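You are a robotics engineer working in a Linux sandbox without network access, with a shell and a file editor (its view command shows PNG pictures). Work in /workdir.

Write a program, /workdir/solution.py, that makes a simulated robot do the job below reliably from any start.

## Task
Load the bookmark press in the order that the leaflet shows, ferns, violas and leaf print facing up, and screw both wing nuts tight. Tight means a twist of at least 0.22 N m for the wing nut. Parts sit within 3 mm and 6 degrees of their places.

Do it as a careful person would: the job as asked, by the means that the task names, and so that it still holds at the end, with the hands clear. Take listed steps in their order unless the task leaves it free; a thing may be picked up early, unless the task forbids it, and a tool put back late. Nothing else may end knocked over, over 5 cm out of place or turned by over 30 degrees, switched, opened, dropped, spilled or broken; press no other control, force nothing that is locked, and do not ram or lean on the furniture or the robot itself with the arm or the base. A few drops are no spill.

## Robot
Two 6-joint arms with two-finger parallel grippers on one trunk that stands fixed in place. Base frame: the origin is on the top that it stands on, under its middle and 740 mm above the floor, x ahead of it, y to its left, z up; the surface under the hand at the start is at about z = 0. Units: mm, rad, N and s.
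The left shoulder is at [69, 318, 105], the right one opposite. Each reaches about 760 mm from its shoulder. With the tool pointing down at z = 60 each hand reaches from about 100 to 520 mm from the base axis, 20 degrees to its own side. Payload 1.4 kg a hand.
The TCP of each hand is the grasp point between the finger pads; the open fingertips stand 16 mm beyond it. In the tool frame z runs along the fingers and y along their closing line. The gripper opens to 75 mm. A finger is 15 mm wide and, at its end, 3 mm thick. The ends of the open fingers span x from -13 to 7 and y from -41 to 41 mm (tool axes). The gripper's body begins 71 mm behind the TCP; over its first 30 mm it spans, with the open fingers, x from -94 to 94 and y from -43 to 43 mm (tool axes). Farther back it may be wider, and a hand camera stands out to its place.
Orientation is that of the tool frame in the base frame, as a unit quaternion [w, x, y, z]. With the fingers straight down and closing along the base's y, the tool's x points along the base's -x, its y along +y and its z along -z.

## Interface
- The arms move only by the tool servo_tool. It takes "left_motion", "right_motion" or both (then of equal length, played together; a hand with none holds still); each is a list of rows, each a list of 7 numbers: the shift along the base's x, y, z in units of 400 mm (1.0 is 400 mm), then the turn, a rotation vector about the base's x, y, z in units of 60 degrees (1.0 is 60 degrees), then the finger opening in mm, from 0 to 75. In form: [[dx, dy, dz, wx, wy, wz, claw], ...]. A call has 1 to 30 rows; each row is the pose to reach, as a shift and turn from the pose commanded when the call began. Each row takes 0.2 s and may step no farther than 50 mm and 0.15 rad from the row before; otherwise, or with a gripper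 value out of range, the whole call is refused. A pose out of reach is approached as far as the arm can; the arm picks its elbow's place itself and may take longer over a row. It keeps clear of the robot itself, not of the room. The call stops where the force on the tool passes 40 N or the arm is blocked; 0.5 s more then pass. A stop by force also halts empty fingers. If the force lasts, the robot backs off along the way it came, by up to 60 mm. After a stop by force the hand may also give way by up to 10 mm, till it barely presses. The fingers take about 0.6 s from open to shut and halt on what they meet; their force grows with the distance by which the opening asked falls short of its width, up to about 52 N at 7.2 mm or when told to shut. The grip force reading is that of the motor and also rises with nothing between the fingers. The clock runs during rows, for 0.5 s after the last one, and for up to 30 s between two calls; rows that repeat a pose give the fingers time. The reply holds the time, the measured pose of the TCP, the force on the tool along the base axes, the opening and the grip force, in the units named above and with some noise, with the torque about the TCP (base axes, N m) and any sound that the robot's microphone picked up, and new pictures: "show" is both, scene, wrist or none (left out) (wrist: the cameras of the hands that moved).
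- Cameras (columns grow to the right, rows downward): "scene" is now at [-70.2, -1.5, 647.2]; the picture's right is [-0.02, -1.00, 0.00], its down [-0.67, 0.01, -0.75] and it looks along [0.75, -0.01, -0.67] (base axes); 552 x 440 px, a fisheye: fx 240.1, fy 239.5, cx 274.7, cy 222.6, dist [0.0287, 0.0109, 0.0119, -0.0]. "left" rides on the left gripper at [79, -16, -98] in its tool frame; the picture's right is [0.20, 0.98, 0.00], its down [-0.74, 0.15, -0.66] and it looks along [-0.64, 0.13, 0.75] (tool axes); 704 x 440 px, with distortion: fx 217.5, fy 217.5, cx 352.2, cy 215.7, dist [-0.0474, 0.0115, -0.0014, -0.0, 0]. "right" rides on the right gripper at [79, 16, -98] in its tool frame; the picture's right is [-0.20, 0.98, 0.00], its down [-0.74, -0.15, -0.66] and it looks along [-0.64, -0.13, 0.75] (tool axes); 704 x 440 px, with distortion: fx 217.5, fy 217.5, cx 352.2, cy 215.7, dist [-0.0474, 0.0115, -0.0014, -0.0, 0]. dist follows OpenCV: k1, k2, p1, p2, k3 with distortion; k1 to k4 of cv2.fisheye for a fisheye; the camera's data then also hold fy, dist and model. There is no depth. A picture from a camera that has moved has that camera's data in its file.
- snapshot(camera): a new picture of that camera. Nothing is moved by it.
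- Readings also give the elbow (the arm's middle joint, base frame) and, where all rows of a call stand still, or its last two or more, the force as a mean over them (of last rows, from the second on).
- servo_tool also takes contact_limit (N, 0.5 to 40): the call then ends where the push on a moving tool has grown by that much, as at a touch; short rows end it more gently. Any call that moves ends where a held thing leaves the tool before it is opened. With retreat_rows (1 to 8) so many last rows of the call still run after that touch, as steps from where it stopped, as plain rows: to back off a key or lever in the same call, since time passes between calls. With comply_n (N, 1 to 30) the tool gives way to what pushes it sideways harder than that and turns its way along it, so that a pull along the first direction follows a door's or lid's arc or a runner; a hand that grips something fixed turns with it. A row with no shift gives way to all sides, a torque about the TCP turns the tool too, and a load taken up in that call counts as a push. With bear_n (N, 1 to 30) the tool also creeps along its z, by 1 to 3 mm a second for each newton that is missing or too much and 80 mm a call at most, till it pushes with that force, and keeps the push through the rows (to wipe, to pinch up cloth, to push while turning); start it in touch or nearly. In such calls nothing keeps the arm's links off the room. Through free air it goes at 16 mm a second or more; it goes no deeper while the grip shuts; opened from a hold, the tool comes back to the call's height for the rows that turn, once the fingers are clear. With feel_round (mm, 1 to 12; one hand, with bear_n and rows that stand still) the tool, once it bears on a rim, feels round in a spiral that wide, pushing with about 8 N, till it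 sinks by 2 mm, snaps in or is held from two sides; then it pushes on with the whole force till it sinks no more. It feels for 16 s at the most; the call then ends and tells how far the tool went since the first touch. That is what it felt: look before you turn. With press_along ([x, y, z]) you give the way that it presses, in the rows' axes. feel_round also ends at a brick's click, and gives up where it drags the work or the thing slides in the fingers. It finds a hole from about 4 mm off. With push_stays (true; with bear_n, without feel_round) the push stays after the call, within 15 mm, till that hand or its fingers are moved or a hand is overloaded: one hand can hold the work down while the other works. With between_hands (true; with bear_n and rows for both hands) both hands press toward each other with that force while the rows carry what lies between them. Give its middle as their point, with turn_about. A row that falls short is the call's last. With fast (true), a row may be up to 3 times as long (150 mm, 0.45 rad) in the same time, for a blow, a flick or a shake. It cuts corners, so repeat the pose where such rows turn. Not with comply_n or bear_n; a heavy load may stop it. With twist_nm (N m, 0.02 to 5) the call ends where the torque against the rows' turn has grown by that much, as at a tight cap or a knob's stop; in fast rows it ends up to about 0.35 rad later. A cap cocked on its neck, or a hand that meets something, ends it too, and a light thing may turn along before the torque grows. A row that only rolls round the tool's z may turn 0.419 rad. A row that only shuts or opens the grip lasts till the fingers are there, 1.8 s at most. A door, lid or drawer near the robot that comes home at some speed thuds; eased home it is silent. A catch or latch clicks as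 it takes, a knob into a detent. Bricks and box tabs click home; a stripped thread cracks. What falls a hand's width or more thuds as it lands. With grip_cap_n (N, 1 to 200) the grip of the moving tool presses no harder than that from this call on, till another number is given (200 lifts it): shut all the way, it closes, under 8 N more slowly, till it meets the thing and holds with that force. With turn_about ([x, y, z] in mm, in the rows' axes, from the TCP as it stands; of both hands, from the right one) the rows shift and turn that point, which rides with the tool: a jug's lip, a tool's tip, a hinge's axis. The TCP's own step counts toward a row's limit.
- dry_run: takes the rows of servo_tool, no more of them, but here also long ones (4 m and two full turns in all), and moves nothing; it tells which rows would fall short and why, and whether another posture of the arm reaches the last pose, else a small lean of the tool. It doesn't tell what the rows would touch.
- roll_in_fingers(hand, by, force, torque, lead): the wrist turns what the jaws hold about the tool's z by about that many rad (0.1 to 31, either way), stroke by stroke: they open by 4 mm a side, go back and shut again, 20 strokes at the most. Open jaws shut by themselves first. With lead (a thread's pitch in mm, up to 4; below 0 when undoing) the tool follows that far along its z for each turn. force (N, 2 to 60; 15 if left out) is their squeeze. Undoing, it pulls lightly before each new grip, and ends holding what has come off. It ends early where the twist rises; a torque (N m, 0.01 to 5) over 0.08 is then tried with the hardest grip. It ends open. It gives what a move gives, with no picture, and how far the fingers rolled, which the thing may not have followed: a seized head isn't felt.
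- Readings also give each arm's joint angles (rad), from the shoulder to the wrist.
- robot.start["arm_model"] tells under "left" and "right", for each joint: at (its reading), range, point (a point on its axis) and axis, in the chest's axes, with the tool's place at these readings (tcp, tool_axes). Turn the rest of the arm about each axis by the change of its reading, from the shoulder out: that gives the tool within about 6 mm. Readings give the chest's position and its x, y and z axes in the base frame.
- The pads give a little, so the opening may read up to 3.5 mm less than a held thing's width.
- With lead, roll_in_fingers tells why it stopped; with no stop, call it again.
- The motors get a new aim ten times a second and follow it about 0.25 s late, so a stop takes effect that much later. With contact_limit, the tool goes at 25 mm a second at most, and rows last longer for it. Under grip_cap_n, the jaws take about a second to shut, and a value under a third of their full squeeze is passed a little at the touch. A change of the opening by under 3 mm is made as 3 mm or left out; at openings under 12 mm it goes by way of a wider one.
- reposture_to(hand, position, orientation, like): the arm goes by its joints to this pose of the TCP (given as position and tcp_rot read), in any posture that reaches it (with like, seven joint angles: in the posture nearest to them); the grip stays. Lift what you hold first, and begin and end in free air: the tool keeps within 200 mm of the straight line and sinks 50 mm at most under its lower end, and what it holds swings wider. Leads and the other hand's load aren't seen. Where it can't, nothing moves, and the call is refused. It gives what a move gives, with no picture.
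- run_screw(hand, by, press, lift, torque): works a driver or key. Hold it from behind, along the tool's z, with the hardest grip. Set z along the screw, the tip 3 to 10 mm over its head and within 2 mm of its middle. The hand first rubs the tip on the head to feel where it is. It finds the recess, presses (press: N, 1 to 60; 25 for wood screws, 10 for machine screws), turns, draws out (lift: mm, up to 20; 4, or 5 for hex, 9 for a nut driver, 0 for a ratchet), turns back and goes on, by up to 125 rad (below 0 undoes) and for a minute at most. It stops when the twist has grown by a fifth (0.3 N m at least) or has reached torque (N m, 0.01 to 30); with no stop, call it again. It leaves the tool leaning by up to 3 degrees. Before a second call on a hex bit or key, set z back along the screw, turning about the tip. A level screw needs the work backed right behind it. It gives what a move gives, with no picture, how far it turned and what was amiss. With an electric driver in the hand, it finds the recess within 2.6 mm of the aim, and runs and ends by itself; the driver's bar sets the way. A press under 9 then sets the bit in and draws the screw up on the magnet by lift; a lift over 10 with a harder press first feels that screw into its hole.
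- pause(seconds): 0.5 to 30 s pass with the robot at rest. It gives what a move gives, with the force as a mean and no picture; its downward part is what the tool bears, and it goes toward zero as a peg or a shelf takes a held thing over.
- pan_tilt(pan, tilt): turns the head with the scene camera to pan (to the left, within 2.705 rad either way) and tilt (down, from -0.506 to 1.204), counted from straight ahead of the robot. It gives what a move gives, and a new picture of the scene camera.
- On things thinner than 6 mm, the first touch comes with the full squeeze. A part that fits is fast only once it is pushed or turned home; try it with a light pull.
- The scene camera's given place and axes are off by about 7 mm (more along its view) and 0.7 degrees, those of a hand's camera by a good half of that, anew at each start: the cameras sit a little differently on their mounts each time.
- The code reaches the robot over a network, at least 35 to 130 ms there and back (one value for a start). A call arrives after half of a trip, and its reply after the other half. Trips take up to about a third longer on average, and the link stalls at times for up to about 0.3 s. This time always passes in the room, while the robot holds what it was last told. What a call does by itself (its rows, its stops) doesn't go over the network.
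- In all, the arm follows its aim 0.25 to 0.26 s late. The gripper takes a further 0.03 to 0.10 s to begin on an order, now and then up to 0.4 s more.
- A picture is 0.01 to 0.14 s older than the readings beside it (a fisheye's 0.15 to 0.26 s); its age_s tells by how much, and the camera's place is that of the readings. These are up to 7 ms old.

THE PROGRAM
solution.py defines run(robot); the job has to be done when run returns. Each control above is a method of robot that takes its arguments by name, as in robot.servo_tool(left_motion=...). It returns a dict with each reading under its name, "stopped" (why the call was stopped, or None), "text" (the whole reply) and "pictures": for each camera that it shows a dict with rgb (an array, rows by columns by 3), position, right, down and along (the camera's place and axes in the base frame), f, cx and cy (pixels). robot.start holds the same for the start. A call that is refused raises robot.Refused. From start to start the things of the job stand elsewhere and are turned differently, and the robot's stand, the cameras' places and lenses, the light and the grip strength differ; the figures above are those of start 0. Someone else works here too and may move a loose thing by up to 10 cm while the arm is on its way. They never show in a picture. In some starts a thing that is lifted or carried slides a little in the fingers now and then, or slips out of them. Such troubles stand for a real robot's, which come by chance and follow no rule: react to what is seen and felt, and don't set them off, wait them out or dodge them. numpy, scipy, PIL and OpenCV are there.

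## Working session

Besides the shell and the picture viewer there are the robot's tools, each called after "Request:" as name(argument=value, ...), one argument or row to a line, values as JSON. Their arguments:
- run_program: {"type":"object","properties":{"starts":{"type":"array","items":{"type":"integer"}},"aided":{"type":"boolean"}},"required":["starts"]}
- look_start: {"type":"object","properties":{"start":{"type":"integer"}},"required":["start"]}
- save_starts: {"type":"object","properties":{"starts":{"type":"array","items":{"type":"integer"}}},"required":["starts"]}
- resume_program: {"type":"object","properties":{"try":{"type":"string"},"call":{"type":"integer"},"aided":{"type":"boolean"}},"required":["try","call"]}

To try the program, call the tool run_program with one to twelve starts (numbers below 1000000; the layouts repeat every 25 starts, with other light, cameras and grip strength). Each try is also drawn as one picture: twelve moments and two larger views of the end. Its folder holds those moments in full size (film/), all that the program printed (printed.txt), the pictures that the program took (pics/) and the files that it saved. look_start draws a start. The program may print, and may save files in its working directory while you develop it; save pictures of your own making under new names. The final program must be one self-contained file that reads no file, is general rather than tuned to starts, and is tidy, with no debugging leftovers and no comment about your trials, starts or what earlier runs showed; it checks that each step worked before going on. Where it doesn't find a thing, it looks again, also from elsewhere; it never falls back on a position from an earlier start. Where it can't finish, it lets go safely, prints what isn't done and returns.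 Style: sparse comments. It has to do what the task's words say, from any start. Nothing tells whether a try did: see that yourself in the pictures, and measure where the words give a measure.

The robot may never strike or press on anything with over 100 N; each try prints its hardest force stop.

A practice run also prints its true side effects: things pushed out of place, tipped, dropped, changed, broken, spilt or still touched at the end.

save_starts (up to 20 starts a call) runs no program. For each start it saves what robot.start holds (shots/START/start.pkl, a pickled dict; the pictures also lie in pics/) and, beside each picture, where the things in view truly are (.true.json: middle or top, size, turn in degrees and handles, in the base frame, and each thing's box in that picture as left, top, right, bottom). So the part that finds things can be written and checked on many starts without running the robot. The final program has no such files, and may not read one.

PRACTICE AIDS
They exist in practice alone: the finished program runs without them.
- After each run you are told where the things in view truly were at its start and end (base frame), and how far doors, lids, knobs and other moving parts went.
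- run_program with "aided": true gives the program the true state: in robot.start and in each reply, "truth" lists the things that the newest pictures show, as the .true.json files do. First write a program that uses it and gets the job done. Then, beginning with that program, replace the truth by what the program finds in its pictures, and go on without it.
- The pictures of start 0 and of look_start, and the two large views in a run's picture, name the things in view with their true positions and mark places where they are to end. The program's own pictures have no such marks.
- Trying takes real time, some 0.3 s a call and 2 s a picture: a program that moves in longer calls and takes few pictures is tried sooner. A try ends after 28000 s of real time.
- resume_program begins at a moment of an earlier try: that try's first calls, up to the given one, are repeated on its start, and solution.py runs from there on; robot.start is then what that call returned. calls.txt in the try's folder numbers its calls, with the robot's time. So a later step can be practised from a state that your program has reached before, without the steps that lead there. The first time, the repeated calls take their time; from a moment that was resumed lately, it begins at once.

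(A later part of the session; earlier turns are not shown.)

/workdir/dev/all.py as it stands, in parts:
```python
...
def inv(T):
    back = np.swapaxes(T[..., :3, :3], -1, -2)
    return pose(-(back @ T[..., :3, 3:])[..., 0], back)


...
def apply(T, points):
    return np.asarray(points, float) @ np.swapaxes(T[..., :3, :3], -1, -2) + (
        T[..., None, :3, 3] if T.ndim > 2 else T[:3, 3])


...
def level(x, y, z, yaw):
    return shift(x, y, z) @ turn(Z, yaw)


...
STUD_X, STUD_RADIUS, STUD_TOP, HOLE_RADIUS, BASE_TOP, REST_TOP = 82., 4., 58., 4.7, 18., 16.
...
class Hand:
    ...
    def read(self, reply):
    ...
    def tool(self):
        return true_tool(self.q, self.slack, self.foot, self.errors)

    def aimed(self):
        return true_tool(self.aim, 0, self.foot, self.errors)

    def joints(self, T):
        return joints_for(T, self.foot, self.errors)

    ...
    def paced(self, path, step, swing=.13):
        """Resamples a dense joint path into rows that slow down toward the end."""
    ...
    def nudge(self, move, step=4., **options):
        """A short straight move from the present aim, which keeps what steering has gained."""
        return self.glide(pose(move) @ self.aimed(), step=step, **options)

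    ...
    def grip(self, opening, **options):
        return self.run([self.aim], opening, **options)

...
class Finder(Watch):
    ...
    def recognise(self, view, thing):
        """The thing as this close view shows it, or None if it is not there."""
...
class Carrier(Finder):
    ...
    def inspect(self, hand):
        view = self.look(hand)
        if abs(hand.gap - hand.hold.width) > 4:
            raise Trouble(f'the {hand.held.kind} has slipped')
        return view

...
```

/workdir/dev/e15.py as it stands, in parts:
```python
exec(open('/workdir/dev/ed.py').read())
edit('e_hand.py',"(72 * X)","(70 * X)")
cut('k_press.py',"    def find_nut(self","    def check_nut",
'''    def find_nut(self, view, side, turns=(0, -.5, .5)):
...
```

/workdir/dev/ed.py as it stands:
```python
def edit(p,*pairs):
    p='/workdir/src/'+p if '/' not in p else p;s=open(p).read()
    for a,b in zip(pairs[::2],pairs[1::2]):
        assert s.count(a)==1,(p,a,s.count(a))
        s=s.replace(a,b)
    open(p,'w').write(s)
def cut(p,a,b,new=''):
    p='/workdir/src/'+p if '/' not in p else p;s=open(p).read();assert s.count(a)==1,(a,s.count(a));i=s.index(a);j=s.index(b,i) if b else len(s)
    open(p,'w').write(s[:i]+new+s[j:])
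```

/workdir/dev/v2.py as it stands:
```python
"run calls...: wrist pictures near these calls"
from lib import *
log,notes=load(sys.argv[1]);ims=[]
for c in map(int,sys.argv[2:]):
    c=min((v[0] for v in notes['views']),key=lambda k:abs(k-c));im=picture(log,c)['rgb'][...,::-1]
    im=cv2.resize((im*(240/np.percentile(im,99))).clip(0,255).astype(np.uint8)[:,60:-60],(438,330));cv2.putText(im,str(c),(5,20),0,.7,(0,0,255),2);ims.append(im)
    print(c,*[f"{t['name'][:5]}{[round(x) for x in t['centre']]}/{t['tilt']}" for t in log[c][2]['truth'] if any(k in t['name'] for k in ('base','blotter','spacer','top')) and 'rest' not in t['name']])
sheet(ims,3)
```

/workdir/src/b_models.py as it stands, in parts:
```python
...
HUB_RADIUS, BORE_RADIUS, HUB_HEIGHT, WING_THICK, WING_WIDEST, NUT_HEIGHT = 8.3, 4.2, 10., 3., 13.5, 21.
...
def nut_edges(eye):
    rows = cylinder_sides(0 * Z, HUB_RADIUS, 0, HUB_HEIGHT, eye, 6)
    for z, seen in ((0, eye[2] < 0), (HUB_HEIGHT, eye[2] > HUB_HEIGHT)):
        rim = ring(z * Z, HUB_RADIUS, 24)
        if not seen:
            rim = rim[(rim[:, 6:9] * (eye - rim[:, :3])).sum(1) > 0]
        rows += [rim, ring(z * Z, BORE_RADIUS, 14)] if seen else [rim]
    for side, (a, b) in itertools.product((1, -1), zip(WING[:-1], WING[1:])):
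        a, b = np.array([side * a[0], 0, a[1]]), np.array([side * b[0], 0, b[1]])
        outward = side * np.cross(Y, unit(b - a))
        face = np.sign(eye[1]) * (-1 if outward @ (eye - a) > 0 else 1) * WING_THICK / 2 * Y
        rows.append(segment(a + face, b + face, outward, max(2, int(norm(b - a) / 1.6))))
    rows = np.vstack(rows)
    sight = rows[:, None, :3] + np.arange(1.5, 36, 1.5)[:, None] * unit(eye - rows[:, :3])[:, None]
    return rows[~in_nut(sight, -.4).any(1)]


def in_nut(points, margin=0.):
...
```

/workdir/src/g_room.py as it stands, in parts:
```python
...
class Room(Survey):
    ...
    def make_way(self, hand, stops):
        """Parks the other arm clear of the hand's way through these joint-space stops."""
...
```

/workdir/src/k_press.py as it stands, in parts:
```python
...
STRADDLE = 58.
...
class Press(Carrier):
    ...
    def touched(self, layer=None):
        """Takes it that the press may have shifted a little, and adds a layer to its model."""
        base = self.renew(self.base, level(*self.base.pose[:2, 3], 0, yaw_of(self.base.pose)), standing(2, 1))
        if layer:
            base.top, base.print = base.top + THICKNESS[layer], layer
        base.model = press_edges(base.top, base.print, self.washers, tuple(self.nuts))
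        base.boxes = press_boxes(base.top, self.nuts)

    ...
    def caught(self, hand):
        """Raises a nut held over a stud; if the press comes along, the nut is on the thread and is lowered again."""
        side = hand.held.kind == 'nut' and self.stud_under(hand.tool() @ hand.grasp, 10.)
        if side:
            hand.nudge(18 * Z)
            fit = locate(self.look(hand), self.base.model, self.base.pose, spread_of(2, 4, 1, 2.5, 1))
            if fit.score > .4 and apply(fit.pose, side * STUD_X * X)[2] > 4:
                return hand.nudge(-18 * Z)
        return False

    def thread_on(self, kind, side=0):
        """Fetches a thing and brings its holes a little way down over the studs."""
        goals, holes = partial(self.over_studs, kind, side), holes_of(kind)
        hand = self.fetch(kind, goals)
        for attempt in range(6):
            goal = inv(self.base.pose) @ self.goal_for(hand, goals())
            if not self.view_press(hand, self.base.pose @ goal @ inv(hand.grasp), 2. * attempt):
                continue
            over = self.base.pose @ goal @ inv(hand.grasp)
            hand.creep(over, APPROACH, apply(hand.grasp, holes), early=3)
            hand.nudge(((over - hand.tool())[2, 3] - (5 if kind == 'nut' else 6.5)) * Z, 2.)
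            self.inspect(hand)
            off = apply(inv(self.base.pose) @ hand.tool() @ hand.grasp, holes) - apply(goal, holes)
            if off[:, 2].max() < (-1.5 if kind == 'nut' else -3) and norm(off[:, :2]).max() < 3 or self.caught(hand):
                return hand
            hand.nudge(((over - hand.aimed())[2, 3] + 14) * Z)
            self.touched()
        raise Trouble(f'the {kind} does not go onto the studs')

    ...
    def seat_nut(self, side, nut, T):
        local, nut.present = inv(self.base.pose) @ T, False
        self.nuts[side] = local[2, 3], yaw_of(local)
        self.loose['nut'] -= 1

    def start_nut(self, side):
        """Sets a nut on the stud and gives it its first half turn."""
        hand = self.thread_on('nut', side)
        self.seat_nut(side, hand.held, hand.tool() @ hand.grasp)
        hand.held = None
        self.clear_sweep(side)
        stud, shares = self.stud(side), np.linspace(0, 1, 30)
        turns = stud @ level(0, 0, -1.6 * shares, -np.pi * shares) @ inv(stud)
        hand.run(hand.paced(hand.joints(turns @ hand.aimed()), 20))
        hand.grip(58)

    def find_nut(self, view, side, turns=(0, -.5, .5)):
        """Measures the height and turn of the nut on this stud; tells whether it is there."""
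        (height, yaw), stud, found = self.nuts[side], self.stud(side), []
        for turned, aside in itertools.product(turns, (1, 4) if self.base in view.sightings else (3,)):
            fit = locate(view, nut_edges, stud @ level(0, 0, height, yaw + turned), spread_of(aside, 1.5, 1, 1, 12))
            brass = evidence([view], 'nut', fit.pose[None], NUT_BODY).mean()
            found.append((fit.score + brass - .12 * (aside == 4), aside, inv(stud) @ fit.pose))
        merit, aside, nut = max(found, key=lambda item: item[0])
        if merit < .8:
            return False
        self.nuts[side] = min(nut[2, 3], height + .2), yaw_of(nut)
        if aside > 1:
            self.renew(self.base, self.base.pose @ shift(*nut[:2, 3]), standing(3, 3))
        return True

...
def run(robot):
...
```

```bash
cd /workdir && cat dev/ed.py && python3 - <<'E'
exec(open('dev/ed.py').read())
edit('src/b_models.py','''    return rows[~in_nut(sight, -.4).any(1)]
''','''    rows[:, :3] -= .019 * (rows[:, :3] - HUB_HEIGHT * Z)  # rounded edges show a little inside the outline
    return rows[~in_nut(sight, -.4).any(1)]
''')
E
sed -n 110,303p src/i_find.py
```

```text
def edit(p,*pairs):
    p='/workdir/src/'+p if '/' not in p else p;s=open(p).read()
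    for a,b in zip(pairs[::2],pairs[1::2]):
        assert s.count(a)==1,(p,a,s.count(a))
        s=s.replace(a,b)
    open(p,'w').write(s)
def cut(p,a,b,new=''):
    p='/workdir/src/'+p if '/' not in p else p;s=open(p).read();assert s.count(a)==1,(a,s.count(a));i=s.index(a);j=s.index(b,i) if b else len(s)
    open(p,'w').write(s[:i]+new+s[j:])
        for view in views:
            view.things.append(thing)
        self.add(thing)
        self.review(views)
        thing.present = False
        thing.present = self.vacant(thing.middle(), thing.kind) and sum(thing in view.sightings for view in views) > 1
        return thing if thing.present else self.forget(thing)

    def spot_nut(self, views, near, radius):
        places = near * [1, 1, 0] + on_plane(grid(*[np.arange(-radius, radius + 1, 5.)] * 2).T, 9.)
        places = places[self.vacant(places, 'nut', views[-2:])]
        for _ in range(3):
            merits = brass_spots(views, places) if len(places) else np.zeros(1)
            if merits.max() < .25:
                return None
            place = places[np.argmax(merits)]
            close = self.views_of(place, 3)
            nearby = place + grid(*[np.arange(-18, 19, 3.)] * 2, (0, 6, 12, 20)).T
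            best = np.argmax(brass_spots(close, nearby) + self.vacant(nearby, 'nut'))
            merit, T = nut_pose(close, nearby[best], self.random)
            nut = merit > .55 and self.fitted(self.settled_nut(T), close)
            if nut:
                return nut
            if merit <= .55 or not self.vacant(T[:3, 3], 'nut'):
                places = places[norm(places - place) > 30]

    @staticmethod
    def settled_nut(T):
        """The nut near this pose, taken to rest on the table where it nearly does."""
        hub, tilt = apply(T, HUB_HEIGHT / 2 * Z), np.arctan2(norm(T[:2, 2]), T[2, 2])
        way = np.argmin(abs(NUT_TILTS - tilt))
        across, astray = unit(np.cross(Z, T[:3, 2])), NUT_TILTS[way] - tilt
        if abs(astray) > .45 or hub[2] > HUB_LEVELS[way] + 2.6:
            return Thing('nut', T, spread_of(2, 2, 8, 8, 8))
        rested = pose(on_plane(hub[:2], HUB_LEVELS[way]), rot(astray * across) @ T[:3, :3])
        doubt = covariance(spread_of(2, .5, 8, 8, 8))
        doubt[3:, 3:] -= (np.outer(across, across) if way else np.diag([1, 1, 0])) * (7.7 * DEG) ** 2
        carry = adjoint(shift(z=HUB_HEIGHT / 2) @ pose(axes=rested[:3, :3].T))
        return Thing('nut', rested @ shift(z=-HUB_HEIGHT / 2), carry @ doubt @ carry.T)

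    def settled_washer(self, washer):
        """The washer, taken to lie flat on what is under it where it nearly does."""
        heights = np.arange(0, washer.pose[2, 3], .25)
        points = ring(washer.middle() * [1, 1, 0], 6.3, 5)[:, None, :3] + np.outer(heights, Z)
        solid = np.any([thing.distance(points) < .1 for thing in self.all(*LOOKS, 'rest')], 0)
        top = np.median(np.max(heights * solid, 1, initial=0)) + WASHER_THICK
        if washer.pose[2, 2] < .98 or washer.pose[2, 3] > top + 1.5:
            return washer
        return self.renew(washer, shift(*washer.pose[:2, 3], top), spread_of(1, .1, .2, .2, .1))

    def spot_washer(self, views, near, radius):
        steps = np.arange(-radius, radius + 1, 2.5)
        places = near * [1, 1, 0] + grid(steps, steps, (WASHER_THICK, 10, WASHER_TOP, 48)).T
        places = places[self.vacant(places, 'washer', views[-2:])]
        for _ in range(3):
            merits = washer_merit(views, pose(places)) if len(places) else np.zeros(1)
            if merits.max() < .15:
                return None
            place = places[np.argmax(merits)]
            close = self.views_of(place, 3)
            ray = (place - views[-1].camera[:3, 3]) / (place - views[-1].camera[:3, 3])[2]
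            line = place + np.outer(np.arange(2, 51, 2) - place[2], ray)
            nearby = (line[:, None] + on_plane(grid(*[np.arange(-14, 15, 2.)] * 2).T, 0)).reshape(-1, 3)
            centre = nearby[np.argmax(washer_merit(close, pose(nearby)) + 9 * self.vacant(nearby, 'washer'))]
            washer = self.fitted(Thing('washer', pose(centre), spread_of(2, 2, 12, 12, .1)), close)
            if washer and washer_merit(close, washer.pose[None])[0] > .12:
                return self.settled_washer(washer)
            if washer:
                self.forget(washer)
            places = places[cdist(places, line).min(1) > 20]

    def spot_long(self, view, lost):
        self.blank_out(view)
        if lost.kind in THICKNESS:
            sought = [lost.at(shift(z=z), spread_of(8, 8, 10, 5, 4)) for z in (14., 40.)]
        else:
            sought = [lost.at(np.eye(4), standing(8, 4))]
        for merit, thing, T in sorted(sum((long_things(view, [one]) for one in sought), []), key=lambda item: -item[0]):
            flipped = lost.kind == 'base' and T[:3, 0] @ lost.pose[:3, 0] < 0
            thing = thing.at(T @ turn(Z, np.pi * flipped), thing.spread)
            twins = [other for other in self.all(*LOOKS) if other.print == thing.print]
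            if merit > .25 and self.inside(thing.middle()) > -100 and not self.overlaps(thing, twins):
                self.add(thing)
                with suppress(Trouble):
                    close = self.views_of(thing.middle(), 2, above=30., radius=70.)
                    self.review(close)
                    if (all(thing in one.sightings and one.astray[thing] < 8 for one in close)
                            and np.mean([one.fits[thing].score for one in close]) > .52
                            and apply(thing.pose, thing.corners())[:, 2].min() > -4
                            and not any(map(thing.coincides, self.all(*LOOKS)))):
                        return thing
                self.forget(thing)

    def spot(self, lost, views, near, radius):
        if lost.print:
            return self.spot_long(views[-1], lost)
        return (self.spot_nut if lost.kind == 'nut' else self.spot_washer)(views, near, radius)

    def search(self, lost, anchors, views=()):
        """Finds a thing whose place is not known: in these views, then looking ever farther around the anchors."""
        lost.present, seen, middle = False, [], np.mean(anchors, 0)
        found = self.spot(lost, views, middle, 300 if len(views) > 2 else 130) if views else None
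        for attempt in range(12):
            if found:
                break
            with suppress(Trouble):
                if attempt % 4 == 2 and lost.kind != 'washer':
                    self.uncover()
                    found = self.spot(lost, [self.overview()], middle, 400)
                    continue
                places = PLACES[self.inside(PLACES) > (-60 if lost.print else BORDER - 50)]
                fresh = np.min([norm(places - place) for place in seen] + [np.full(len(places), 150)], 0)
                if lost not in self.things:
                    fresh -= 50 * np.any([view.covers(places, .55) for view in self.views], 0)
                seen.append(places[np.argmax(3 * fresh - cdist(places, anchors).min(1))])
                found = self.spot(lost, [self.view_of(seen[-1], 50., radius=90.)], seen[-1], 160)
        if not found:
            raise Trouble(f'a {lost.kind} cannot be found')
        return self.admit(found)

    def recognise(self, view, thing):
        """The thing as this close view shows it, or None if it is not there."""
        if thing.kind == 'nut':
            brass = evidence([view], 'nut', thing.pose[None], NUT_BODY).mean()
            return thing if thing in view.sightings and brass + view.fits[thing].score > .9 else None
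        if thing.kind == 'washer':
            return thing if thing in view.sightings and washer_merit([view], thing.pose[None])[0] > .05 else None
        near = view.fits.get(thing)
        spread = np.maximum(np.sqrt(np.diag(covariance(thing.spread))), spread_of(8, 0, 0, 0, 4))
        wide = locate(view, thing.model, thing.pose, spread)
        if (wide.score > max(.5, near.score + .07 if near else 0) and wide.share > .3
                and resembles(view, wide.pose @ shift(z=thing.top), thing.print)):
            view.sightings.pop(thing, None)
            thing = self.renew(thing, wide.pose, spread)
            view.things.append(thing)
            view.fits[thing] = self.sight(view, thing)
            self.solve()
        return thing if thing in view.sightings and view.astray[thing] < 10 else None

    def confirm(self, view, thing):
        """The thing as this view or one from another side shows it; it is searched for if it has gone."""
        views, place = [view], thing.middle()
        for second in (False, True):
            if second:
                views.append(self.view_of(place, place[2], radius=70. if thing.print else 25., unlike=views))
            found = self.recognise(views[-1], thing)
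            if found:
                return self.admit(found)
            thing = self.latest(thing)
            views[-1].sightings.pop(thing, None)
        return self.search(thing, [place], views)

    def gather(self, kind, views=()):
        """Searches till as many loose things of this kind are known as there are."""
        while len(self.all(kind)) < self.loose[kind]:
            gone = [thing for thing in self.things if thing.kind == kind and not thing.present][-1:]
            anchors = gone + self.all(*NEIGHBOURS[kind]) or self.all()
            self.search(gone[0] if gone else unplaced(kind), [thing.middle() for thing in anchors], views)

    def clearly_seen(self, thing):
        fits = [view.fits[thing] for view in self.views if thing in view.sightings]
        return any(fit.score > .56 and fit.share > .6 for fit in fits)

    def likeness(self, thing):
        views = [view for view in self.views if thing in view.sightings]
        odd = [odd[thing.print] for odd in (oddness(view, thing.face()) for view in views) if odd] or [1.]
        return np.median([view.fits[thing].score for view in views]) - .25 * np.median(odd)

    def take_stock(self):
        if not self.views:
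            self.explore()
        self.calibrate(min(self.hands, key=lambda hand: sum(norm(t.middle() - hand.foot) for t in self.all())))
        for thing in self.all(*LONG_THINGS):
            views = [view for view in self.views if thing in view.sightings]
            if len(views) > 1:
                self.recognise(max(views, key=lambda view: view.fits[thing].share), thing)
                thing = self.latest(thing)
            if len(views) < 2 or not self.clearly_seen(thing):
                self.recognise(self.view_of(thing.middle(), 15., radius=70.), thing)
                thing = self.latest(thing)
            (self.admit if self.clearly_seen(thing) else self.forget)(thing)
        for thing in sorted(self.all(*LONG_THINGS), key=self.likeness):
            if sum(norm((thing.pose - other.pose)[:2, 3]) < 25 for other in self.all(*LONG_THINGS)) > 1:
                self.forget(thing)
        for kind in LONG_THINGS:
            self.gather(kind)
        self.gather('nut', self.overviews + self.views)
        self.add_rests()
        for seat in self.all('board')[0].pose @ WASHER_SEATS:
            washer = self.add(Thing('washer', seat, standing(1.5, .1)))
            for view in self.views:
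                view.things.append(washer)
                self.sight(view, washer)
        self.solve()
```

```bash
cd /workdir && python3 - <<'E'
exec(open('dev/ed.py').read())
edit('k_press.py','''            if fit.score > .4 and apply(fit.pose, side * STUD_X * X)[2] > 4:
                return hand.nudge(-18 * Z)
        return False
''','''            if fit.score > .4 and apply(fit.pose, side * STUD_X * X)[2] > 4:
                hand.nudge(-18 * Z)
                return True
        return False

    def first_turn(self, hand, side):
        """Gives the held nut half a turn, in which it draws the press along a little or wanders off the stud."""
        stud, shares = self.stud(side), np.linspace(0, 1, 31)
        path = hand.joints(stud @ level(0, 0, -1.6 * shares, -np.pi * shares) @ inv(stud) @ hand.aimed())
        self.make_way(hand, path[::6])
        hand.run(hand.paced(path, 20))
        self.touched()
''','''            hand.nudge(((over - hand.tool())[2, 3] - (5 if kind == 'nut' else 6.5)) * Z, 2.)
            self.inspect(hand)
''','''            hand.nudge(((over - hand.tool())[2, 3] - (4.5 if kind == 'nut' else 6.5)) * Z, 2.)
            if kind == 'nut':
                self.first_turn(hand, side)
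                self.recognise(self.inspect(hand), self.base)
            else:
                self.inspect(hand)
''',"(-1.5 if kind == 'nut' else -3)","(-1 if kind == 'nut' else -3)")
cut('k_press.py','    def start_nut','    def find_nut','''    def start_nut(self, side):
        hand = self.thread_on('nut', side)
        self.seat_nut(side, hand.held, hand.tool() @ hand.grasp)
        hand.held = None
        hand.grip(STRADDLE)

''')
E
cat src/g_room.py; awk -F'[# ]' '$2>=125 && $2<=235' runs/051_start223/trace.txt | cut -c1-200
```

```text
# ---------------------------------------------------------------- keeping clear of things

LIMBS, CRUISE, BORDER = 11, 32., 140.
COMPASS = ring(0 * Z, 1, 24)[:, :3]
TRUNK = (((-90, -35, 0), (35, 35, 800)), ((-60, -60, 0), (60, 60, 60)))
PARKED = ((190, 150, 0), (240, 200, .35), (300, 140, .1), (450, 130, .3), (490, 120, .35))


class Room(Survey):
    def __init__(self, hands):
        super().__init__(hands)
        self.random = np.random.default_rng(0)
        known = np.vstack([(hand.foot + 60 * X, hand.home + 75 * X, hand.foot - 80 * X) for hand in hands])
        self.extent = (known @ COMPASS.T).max(0) + 80

    def all(self, *kinds):
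        return [thing for thing in self.things if thing.present and (thing.kind in kinds or not kinds)]

    def other(self, hand):
        return self.hands[1 - self.hands.index(hand)]

    def admit(self, thing):
        """Widens the work area to take in one of the job's things.

        Tall things may stand anywhere outside it, and a wall right behind the leaflet.
        """
        reach = (apply(thing.pose, thing.corners()) @ COMPASS.T).max(0) + BORDER
        for leaflet in self.all('leaflet'):
            behind = COMPASS @ leaflet.pose[:3, 2] < -.8
            reach[behind] = np.minimum(reach, COMPASS @ leaflet.pose[:3, 3] + 60)[behind]
        self.extent = np.maximum(self.extent, reach)
        return thing

    def inside(self, points):
        return (self.extent - points @ COMPASS.T).min(-1)

    def off_body(self, hand, centres):
        """Distances of the arm's balls from the trunk and the other arm's foot, of the gripper's also from its own arm."""
        room = box_distance(centres - self.other(hand).foot, (0, 0, -105), (0, 0, 270)) - 85
        for box in TRUNK:
            room = np.minimum(room, box_distance(centres, *box))
        own = box_distance(centres - hand.foot, (0, 0, -105), (0, 0, 10)) - 70
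        own = np.minimum(own, norm(centres[:, :, None] - centres[:, None, -LIMBS:3 - LIMBS]).min(-1) - 40)
        room[:, :-LIMBS] = np.minimum(room, own)[:, :-LIMBS]
        return room - hand.berth

    def clearance(self, hand, q, gap, skip=(), loaded=False, floor=0.):
        """Least distance of arm, gripper and load from the table, the things on it and the robot's fixed parts."""
        if not np.size(q):
            return np.zeros(np.shape(q)[:-1])
        centres, radii = hand.balls(np.reshape(q, (-1, 6)), gap, loaded)
        room = np.min([centres[..., 2] - floor, self.inside(centres) + 15, self.off_body(hand, centres)], 0) - radii
        for thing in self.all():
            if thing not in skip:
                near = centres[..., 2] - radii < apply(thing.pose, thing.corners())[:, 2].max() + 25
                sizes = np.broadcast_to(radii, near.shape)[near]
                room[near] = np.minimum(room[near], thing.distance(centres[near]) - sizes)
        return room.min(1).reshape(np.shape(q)[:-1])

    def apart(self, hand, q, other_q):
        """Least distance of the arm from those parts of the other one that stand out from its foot."""
        other = self.other(hand)
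        centres, radii = hand.balls(np.reshape(q, (-1, 6)), 75, True)
        others, sizes = other.balls(other_q, 75, True)
        outer = norm((others - other.foot)[:, :2]) > 45
        gaps = cdist(centres.reshape(-1, 3), others[outer]) - sizes[outer]
        return (gaps.min(1).reshape(centres.shape[:2]) - radii).min(1).reshape(np.shape(q)[:-1])

    def free(self, hand, q):
        gap = hand.gap if hand.held else max(hand.gap, hand.opening)
        room = np.minimum(self.clearance(hand, q, gap, loaded=True, floor=CRUISE),
                          self.apart(hand, q, self.other(hand).q) - 28 - hand.berth)
        return room if hand.calibrated else room - 15

    def route(self, hand, goal, margin=16.):
        """Joint-space stops of a short way to the goal that keeps clear of everything."""
        begin = hand.aim
        tight = np.minimum(self.free(hand, np.array([begin, goal])) - 2, margin)
        ends = forward(np.array([begin, goal]), hand.foot)[0]

        def lengths(nodes):
            points = apply(forward(nodes, hand.foot)[0], [(0, 0, 0), (100, 0, -100)])
            return cdist(*[points.reshape(len(nodes), -1)] * 2) + 60 * cdist(nodes, nodes) + 60

        def passable(a, b):
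            path = np.linspace(a, b, int(lengths(np.array([a, b]))[0, 1] / 22) + 3)
            away = norm(forward(path, hand.foot)[0][:, None, :3, 3] - ends[:, :3, 3])
            return (self.free(hand, path) > np.minimum(margin, (tight + away / 4).min(1))).all()

        nodes, checked = np.array([begin, goal]), {}
        for spread in (0, 25, 50, 90):
            if spread:
                stops = self.waypoints(hand, begin, goal, spread)
                nodes = np.vstack([nodes, stops[self.free(hand, stops) > margin + 3][:30]])
            costs = lengths(nodes)
            for _ in range(150):
                for (i, j), good in checked.items():
                    costs[i, j] *= good
                previous, stops = dijkstra(costs, indices=0, return_predecessors=True)[1], [1]
                while previous[stops[0]] >= 0:
                    stops.insert(0, previous[stops[0]])
                if stops[0]:
                    break
                for leg in zip(stops, stops[1:]):
                    if leg not in checked:
                        checked[leg] = passable(*nodes[list(leg)])
                    if not checked[leg]:
                        break
                else:
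                    return nodes[stops[1:]]
        raise Trouble(f'the {hand.name} arm has no clear way')

    def waypoints(self, hand, begin, goal, spread, count=200):
        shares = self.random.uniform(-.25, 1.25, (count, 1)).clip(0, 1)
        q = begin + shares * (goal - begin)
        places = forward(q, hand.foot)[0][:, :3, 3] + self.random.normal(size=(count, 3)) * [spread, spread, 0]
        places[:, 2] += self.random.uniform(0, 60 + spread, count)
        q[:, 3] -= (q[:, 1:4].sum(1) - np.pi + .2) * self.random.random(count) ** 2
        q[:, 3:] += self.random.normal(size=(count, 3)) * [.002, .002, .005] * spread
        q = inverse(pose(places, forward(q, hand.foot)[0][:, :3, :3]), hand.foot)
        return q[joint_room(q) > .03]

    def drive(self, hand, goal, margin=16.):
        for stop in self.route(hand, goal, margin):
            hand.run(hand.paced(np.linspace(hand.aim, stop, 30), 22 if hand.held else 32))

    def parking(self, hand):
        heading, (out, up, tilt) = np.arange(-90, 91, 15)[:, None] * DEG, np.transpose(PARKED)
        spots = hand.joints(level(*hand.foot[:2], 0, heading) @ shift(out, 0, up) @ downward(0, -tilt)).reshape(-1, 6)
        spots = spots[joint_room(spots) > .03]
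        return spots[self.free(hand, spots) > 14]

    def unhindered(self, hand, q):
        """At which of these postures the other arm is out of the way or can be parked so."""
        other = self.other(hand)
        good = self.apart(hand, q, other.q) > 45
        if not good.all():
            spots = self.parking(other)
            away = norm(forward(spots, other.foot)[0][:, :3, 3] - forward(q[~good], hand.foot)[0][:, :3, 3].mean(0))
            for spot in spots[np.argsort(-away)[:3]]:
                good |= self.apart(hand, q, spot) > 45
        return good

    def make_way(self, hand, stops):
        """Parks the other arm clear of the hand's way through these joint-space stops."""
        other, stops = self.other(hand), [hand.aim, *stops]
        path = np.concatenate([np.linspace(a, b, 8) for a, b in zip(stops, stops[1:])])
        if self.apart(hand, path, other.q).min() < 65 + hand.berth:
            spots = self.parking(other)
            merits = [min(self.apart(hand, path, spot).min(), 120) - 15 * norm(spot - other.q) for spot in spots]
            if merits:
                self.drive(other, spots[np.argmax(merits)])

    def travel(self, hand, target, then=()):
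        stops = hand.joints(np.array([target, *then]))
        if joint_room(stops[0]) < 0:
            raise Trouble('a pose is out of reach')
        self.make_way(hand, stops)
        if self.apart(hand, stops, self.other(hand).q).min() < 32:
            raise Trouble("the arms are in each other's way")
        self.drive(hand, stops[0])


#127   held 0.65 [0.6 -0.5 0.2 -1.2 0.4 -0.3] 49.70 [2.3 0.0 0.4]
#127 picked True 49.70
#129   held 0.64 [0.1 -0.1 -0.2 0.4 -0.1 -0.0] 49.70 [0.4 0.8 0.3]
#129   see base True 0.69/0.56/2.7  
#135   creep 0.31 1.75
#137   held 0.68 [-0.0 -0.1 0.3 1.4 -0.2 0.1] 49.70 [-0.2 -0.3 0.1]
#137 threaded [-0.2 -0.3 56.7 1.4 -0.3 -0.1]
#142   see viola True 0.73/1.00/0.9  
#142 dropped [0.3 -0.0 29.4 0.3 -0.0 0.1]
#145   see spacer False 0.00/0.60/-1.0  
#147   see spacer True 0.70/0.95/2.7  
#147 drag spacer True
#149   see spacer False 0.00/0.60/-1.0  
#151   see spacer True 0.69/0.91/1.7  
#151 drag spacer True
#153   see spacer False 0.00/0.57/-1.0  
#156   see spacer True 0.73/0.89/0.8  
#156 drag spacer True
#159   see spacer False 0.00/0.60/-1.0  
#162   see spacer True 0.74/0.77/1.4  
#162 drag spacer True
#165   see spacer False 0.00/0.60/-1.0  
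#168   see spacer True 0.70/0.94/1.8  
#168 drag spacer True
#171   see spacer False 0.00/0.59/-1.0  
#174   see spacer True 0.78/0.82/1.1  
#174 drag spacer True
#178   see spacer False 0.00/0.58/-1.0  
#180   see spacer True 0.69/1.00/1.3  
#180 drag spacer True
#182   see spacer False 0.00/0.60/-1.0  
#186   see spacer True 0.78/0.96/1.1  
#186 drag spacer True
#190   see spacer False 0.00/0.60/-1.0  
#193   see spacer True 0.74/0.92/1.2  
#193 drag spacer True
#193 TROUBLE the spacer cannot be taken fetch/thread_on/lay/attempt/run
#193 search spacer
```

```bash
cd /workdir/dev && python3 v2.py 051_start223 140 150 160 190 200 342 370 400 433
```

```text
142 bookm[298, 297, 29]/0 fern [298, 296, 20]/0 corru[298, 298, 24]/0 viola[298, 297, 28]/0 corru[610, 530, 18]/0 press[156, 115, 22]/0
149 bookm[298, 297, 29]/0 fern [298, 296, 20]/0 corru[298, 298, 24]/0 viola[298, 297, 28]/0 corru[610, 530, 18]/0 press[156, 115, 22]/0
159 bookm[298, 297, 29]/0 fern [298, 296, 20]/0 corru[298, 298, 24]/0 viola[298, 297, 28]/0 corru[610, 530, 18]/0 press[156, 115, 22]/0
190 bookm[298, 297, 29]/0 fern [298, 296, 20]/0 corru[298, 298, 24]/0 viola[298, 297, 28]/0 corru[610, 530, 18]/0 press[156, 115, 22]/0
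199 bookm[298, 297, 29]/0 fern [298, 296, 20]/0 corru[298, 298, 24]/0 viola[298, 297, 28]/0 corru[610, 530, 18]/0 press[156, 115, 22]/0
342 bookm[298, 297, 29]/0 fern [298, 296, 20]/0 corru[298, 298, 24]/0 viola[298, 297, 28]/0 corru[610, 530, 18]/0 press[156, 115, 22]/0
370 corru[610, 530, 18]/0 press[156, 115, 22]/0
400 corru[610, 530, 18]/0 press[156, 115, 22]/0
433 corru[610, 530, 18]/0 press[156, 115, 22]/0
```

View /workdir/a.png

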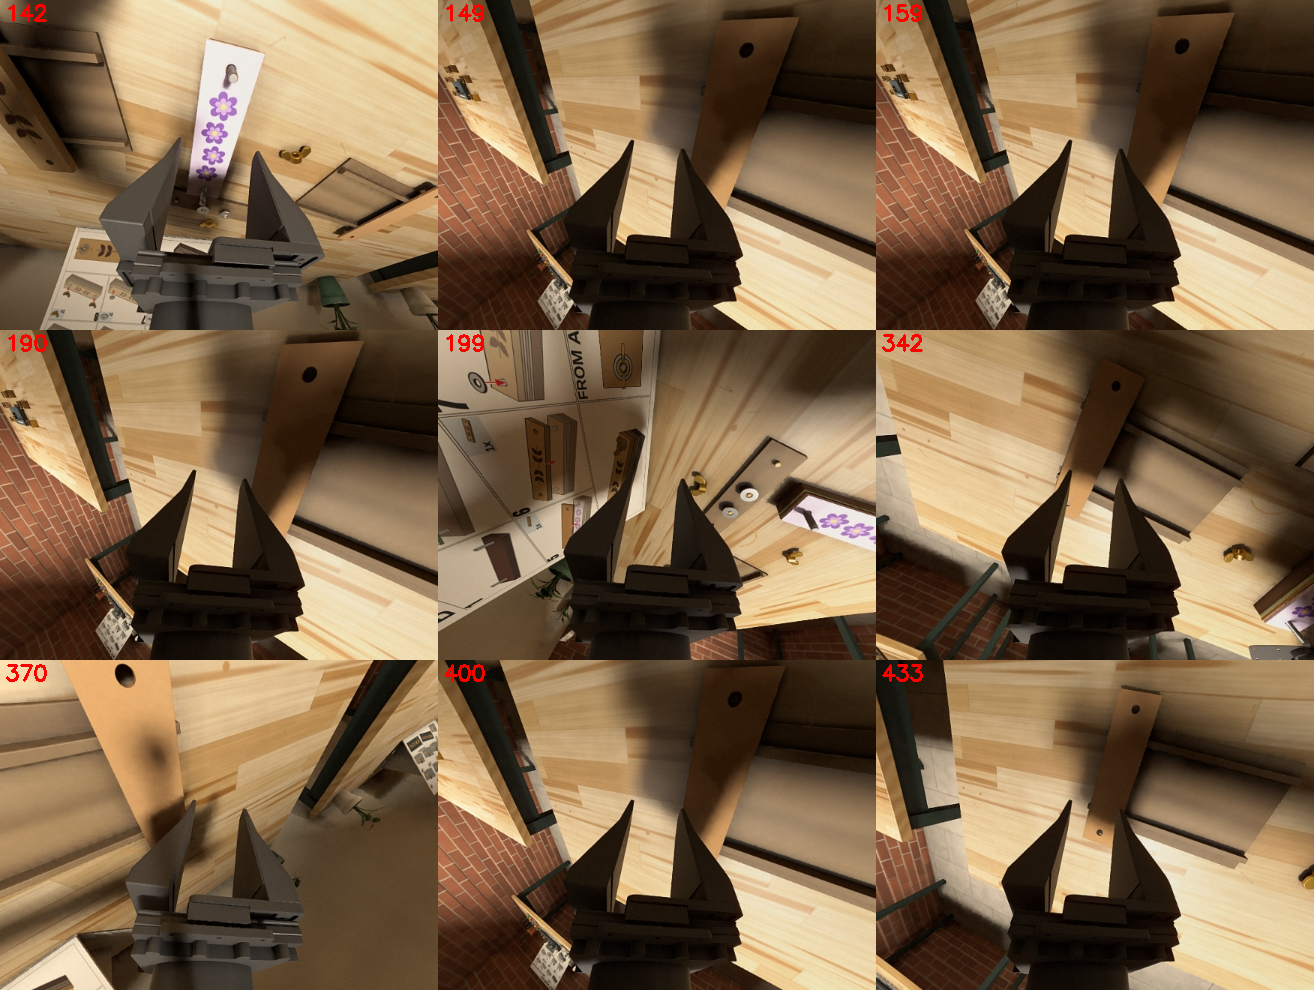

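```bash
cd /workdir && sed -n 1,75p src/d_search.py; cat src/f_survey.py | sed -n 1,112p; awk -F'[# ]' '$2>=193 && $2<=342' runs/051_start223/trace.txt | cut -c1-200 | head -30
```

```text
# ---------------------------------------------------------------- finding things anywhere in a picture

CELL = 3.
TABLE = np.stack(np.meshgrid(np.arange(-60, 790, CELL), np.arange(-840, 840, CELL), indexing='ij'), -1)

# Mean and spread of what looks() measures on each kind of face.
LOOKS = {
    'fern': ((.4, -.22, .05, -.5, -.2, -.33, -1.7, -.8), (.35, .05, .1, .13, .05, .09, .5, .6)),
    'viola': ((.5, -.08, .36, -.28, .13, .2, -1., -.8), (.35, .06, .09, .1, .04, .06, .55, .6)),
    'spacer': ((0, .1, -.1, 0, 0, -.01, -2.9, -.8), (.35, .05, .06, .08, .02, .03, .5, .5)),
    'top': ((.17, .04, -.08, -.3, .05, -.05, -.3, -.9), (.35, .05, .06, .09, .03, .03, .35, .55)),
    'base': ((-.5, .16, -.03, .13, .02, -.03, -2.7, .4), (.35, .05, .07, .1, .03, .03, .45, .35)),
    'board': ((-.4, .03, -.01, -.03, -.01, .02, -1.1, 0), (.35, .04, .06, .12, .03, .04, .6, .12))}


def on_plane(places, z):
    return np.concatenate([places, np.full(places.shape[:-1] + (1,), z)], -1)


def tones(rgb):
    """Brightness, redness and blueness on a log scale."""
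    red, green, blue = np.moveaxis(np.log(rgb + 4), -1, 0)
    return np.stack([(red + green + blue) / 3, red - green, blue - green], -1)


def patch(view, T, points):
    """The tones at these points of the frame T, NaN where they are hidden."""
    where = view.project(T, points)
    return np.where(view.shows(where)[..., None], tones(sample(view.rgb(), where)), np.nan)


def shown_mean(values):
    values = values.reshape(-1, 3)
    shown = values[np.isfinite(values[:, 0])]
    return shown.mean(0) if len(shown) > .3 * len(values) else np.full(3, np.nan)


@lru_cache(None)
def table_tone(view):
    places = on_plane(TABLE[25:220:4, ::4].reshape(-1, 2), 0)
    values = patch(view, np.eye(4), places[view.covers(places, .8)])
    return np.median(values, 0) if len(values) else np.zeros(3)


def looks(view, face):
    """Colour of a long face, and how its print, its spots and its holes stand out."""
    def tone(xs, ys):
        return patch(view, face, on_plane(grid(xs, ys).T, 0)).reshape(len(xs), len(ys), 3)

    along = np.arange(-56, 57, 4)
    margin, middle = shown_mean(tone(along, (-20, -18.5, 18.5, 20))), tone(along, (-8, -4, 0, 4, 8))
    holes = shown_mean(tone((-83.5, -80.5, 80.5, 83.5), (-1.5, 1.5))) - shown_mean(tone((-82, 82), (-14, -11, 11, 14)))
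    spots = shown_mean(abs(middle[4:] - 2 * middle[2:-2] + middle[:-4]))
    return np.r_[margin - table_tone(view), shown_mean(middle) - margin, np.log(spots[0] + .03), holes[0]]


def oddness(view, face):
    """For each kind, how unlike it the face looks; None where too little of it shows."""
    values = looks(view, face)
    if np.isfinite(values[:6]).all():
        return {kind: np.nanmean(np.log1p(((values - mean) / spread) ** 2)) for kind, (mean, spread) in LOOKS.items()}


def resembles(view, face, kind):
    odd = oddness(view, face)
    return odd is None or odd[kind] < min(odd.values()) + .3


def moved(image, offset):
    return np.roll(image, tuple(-np.round(offset / CELL).astype(int)), (0, 1))


def smear(image, way, reach):
    steps = np.linspace(-reach, reach, int(reach / 4) + 1)
    return sum(moved(image, way * step) for step in steps) / len(steps)
# ---------------------------------------------------------------- the map and the arms' errors

VIEW_NOISE = np.diag(np.r_[[.35] * 3, [.1 * DEG] * 3] ** 2)
SHAPE_NOISE = np.diag(np.r_[.15, .15, .4, .5 * DEG, .15 * DEG, .08 * DEG] ** 2)


def box_distance(points, low, high):
    beyond = np.maximum(np.subtract(low, points), points - high)
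    return norm(np.maximum(beyond, 0)) + np.minimum(beyond.max(-1), 0)


class Thing:
    """A thing as long as it lies still; once it has moved, a new one takes over."""

    def __init__(self, kind, T, spread):
        self.kind, self.print = kind, kind if kind in LOOKS else None
        self.model, self.boxes = SHAPES[kind]
        self.top = {'base': BASE_TOP, 'board': BOARD_TOP}.get(kind, 0.)
        self.expect(T, spread)

    def expect(self, T, spread):
        self.pose, self.prior, self.spread, self.present = T, T, spread, True
        self.stiffness = np.linalg.inv(covariance(spread))
        return self

    def at(self, T, spread):
        return copy.copy(self).expect(T, spread)

    def face(self):
        return self.pose @ shift(z=self.top)

    def middle(self):
        return apply(self.pose, self.corners().mean(0))

    def coincides(self, other):
        return other is not self and norm((self.face() - other.face())[:3, 3] / (20, 20, 2.7)) < 1

    def distance(self, points):
        return np.min([box_distance(apply(inv(self.pose), points), *box) for box in self.boxes], 0)

    def corners(self):
        return np.vstack([box_corners(*box) for box in self.boxes])

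    def balls(self):
        """Balls (x, y, z, radius) that cover the thing."""
        balls = []
        for low, high in np.array(self.boxes, float):
            radius = (high - low).min() / 2
            lines = [np.linspace(a + radius, b - radius, int(np.ceil((b - a - 2 * radius) / 24)) + 1)
                     for a, b in zip(low, high)]
            balls += [(*centre, radius) for centre in itertools.product(*lines)]
        return np.array(balls)


class Survey:
    """Estimates the arms' errors and the things' poses together from all wrist pictures."""

    def __init__(self, hands):
        self.hands, self.things, self.views = hands, [], []
        self.solve()

    def columns(self, item):
        size = len(ERROR_SPREAD)
        if isinstance(item, Hand):
            return np.arange(size) + size * self.hands.index(item)
        return np.arange(6) + size * len(self.hands) + 6 * self.things.index(item)

    def add(self, thing):
        self.things.append(thing)
        self.covariance = block_diag(self.covariance, np.linalg.inv(thing.stiffness))
        return thing

    def renew(self, thing, T, spread):
        thing.present = False
        return self.add(thing.at(T, spread))

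    def latest(self, thing):
        """The thing, or the one that has just taken over from it."""
        return thing if thing.present else self.things[-1]

    def forget(self, thing):
        """Drops a thing that was never really there."""
        thing.present = False
        for view in self.views:
            view.sightings.pop(thing, None)
            view.things = [other for other in view.things if other is not thing]

    def doubt(self, view, thing):
        """Covariance of the thing's pose as it should appear in the view."""
        carry = adjoint(inv(thing.pose) @ view.camera)
        slope = np.c_[-carry @ view.hand.camera_slopes([view])[0], np.eye(6)]
        used = np.r_[self.columns(view.hand), self.columns(thing)]
        return slope @ self.covariance[np.ix_(used, used)] @ slope.T + carry @ VIEW_NOISE @ carry.T + SHAPE_NOISE

    def sight(self, view, thing, widen=2.):
        view.sightings.pop(thing, None)
        if view.outline(thing.model, thing.pose)[4] < .3 or norm(view.eye(thing.pose)) > 450:
            return None
        fit = locate(view, thing.model, thing.pose, self.doubt(view, thing) * widen ** 2)
        if thing.print and thing.kind != 'base' and not resembles(view, fit.pose @ shift(z=thing.top), thing.print):
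            fit.score = 0.
        if fit.score > (.4 if thing.print else .36) and fit.share > .3:
            sizes, ways = np.linalg.eigh(np.linalg.solve(np.eye(6) + fit.information @ SHAPE_NOISE, fit.information))
            view.sightings[thing] = (inv(view.camera) @ fit.pose, (ways * np.sqrt(abs(sizes))).T)
        return fit

    def take(self, view):
        view.sightings, view.things = {}, [thing for thing in self.things if thing.present and thing.model]
        self.views.append(view)
        view.fits = {thing: self.sight(view, thing) for thing in view.things}
        self.solve()
        return view
#193   see spacer True 0.74/0.92/1.2  
#193 drag spacer True
#193 TROUBLE the spacer cannot be taken fetch/thread_on/lay/attempt/run
#193 search spacer
#299 tour right True [1.0 -0.4 0.4 0.3 1.6 -0.6] [14.3 5.7 -3.1]
#334 found spacer [615.4 537.7 19.4]
#338   see spacer False 0.00/0.47/-1.0  
#342   see spacer True 0.72/0.75/3.5  
#342 drag spacer True
```

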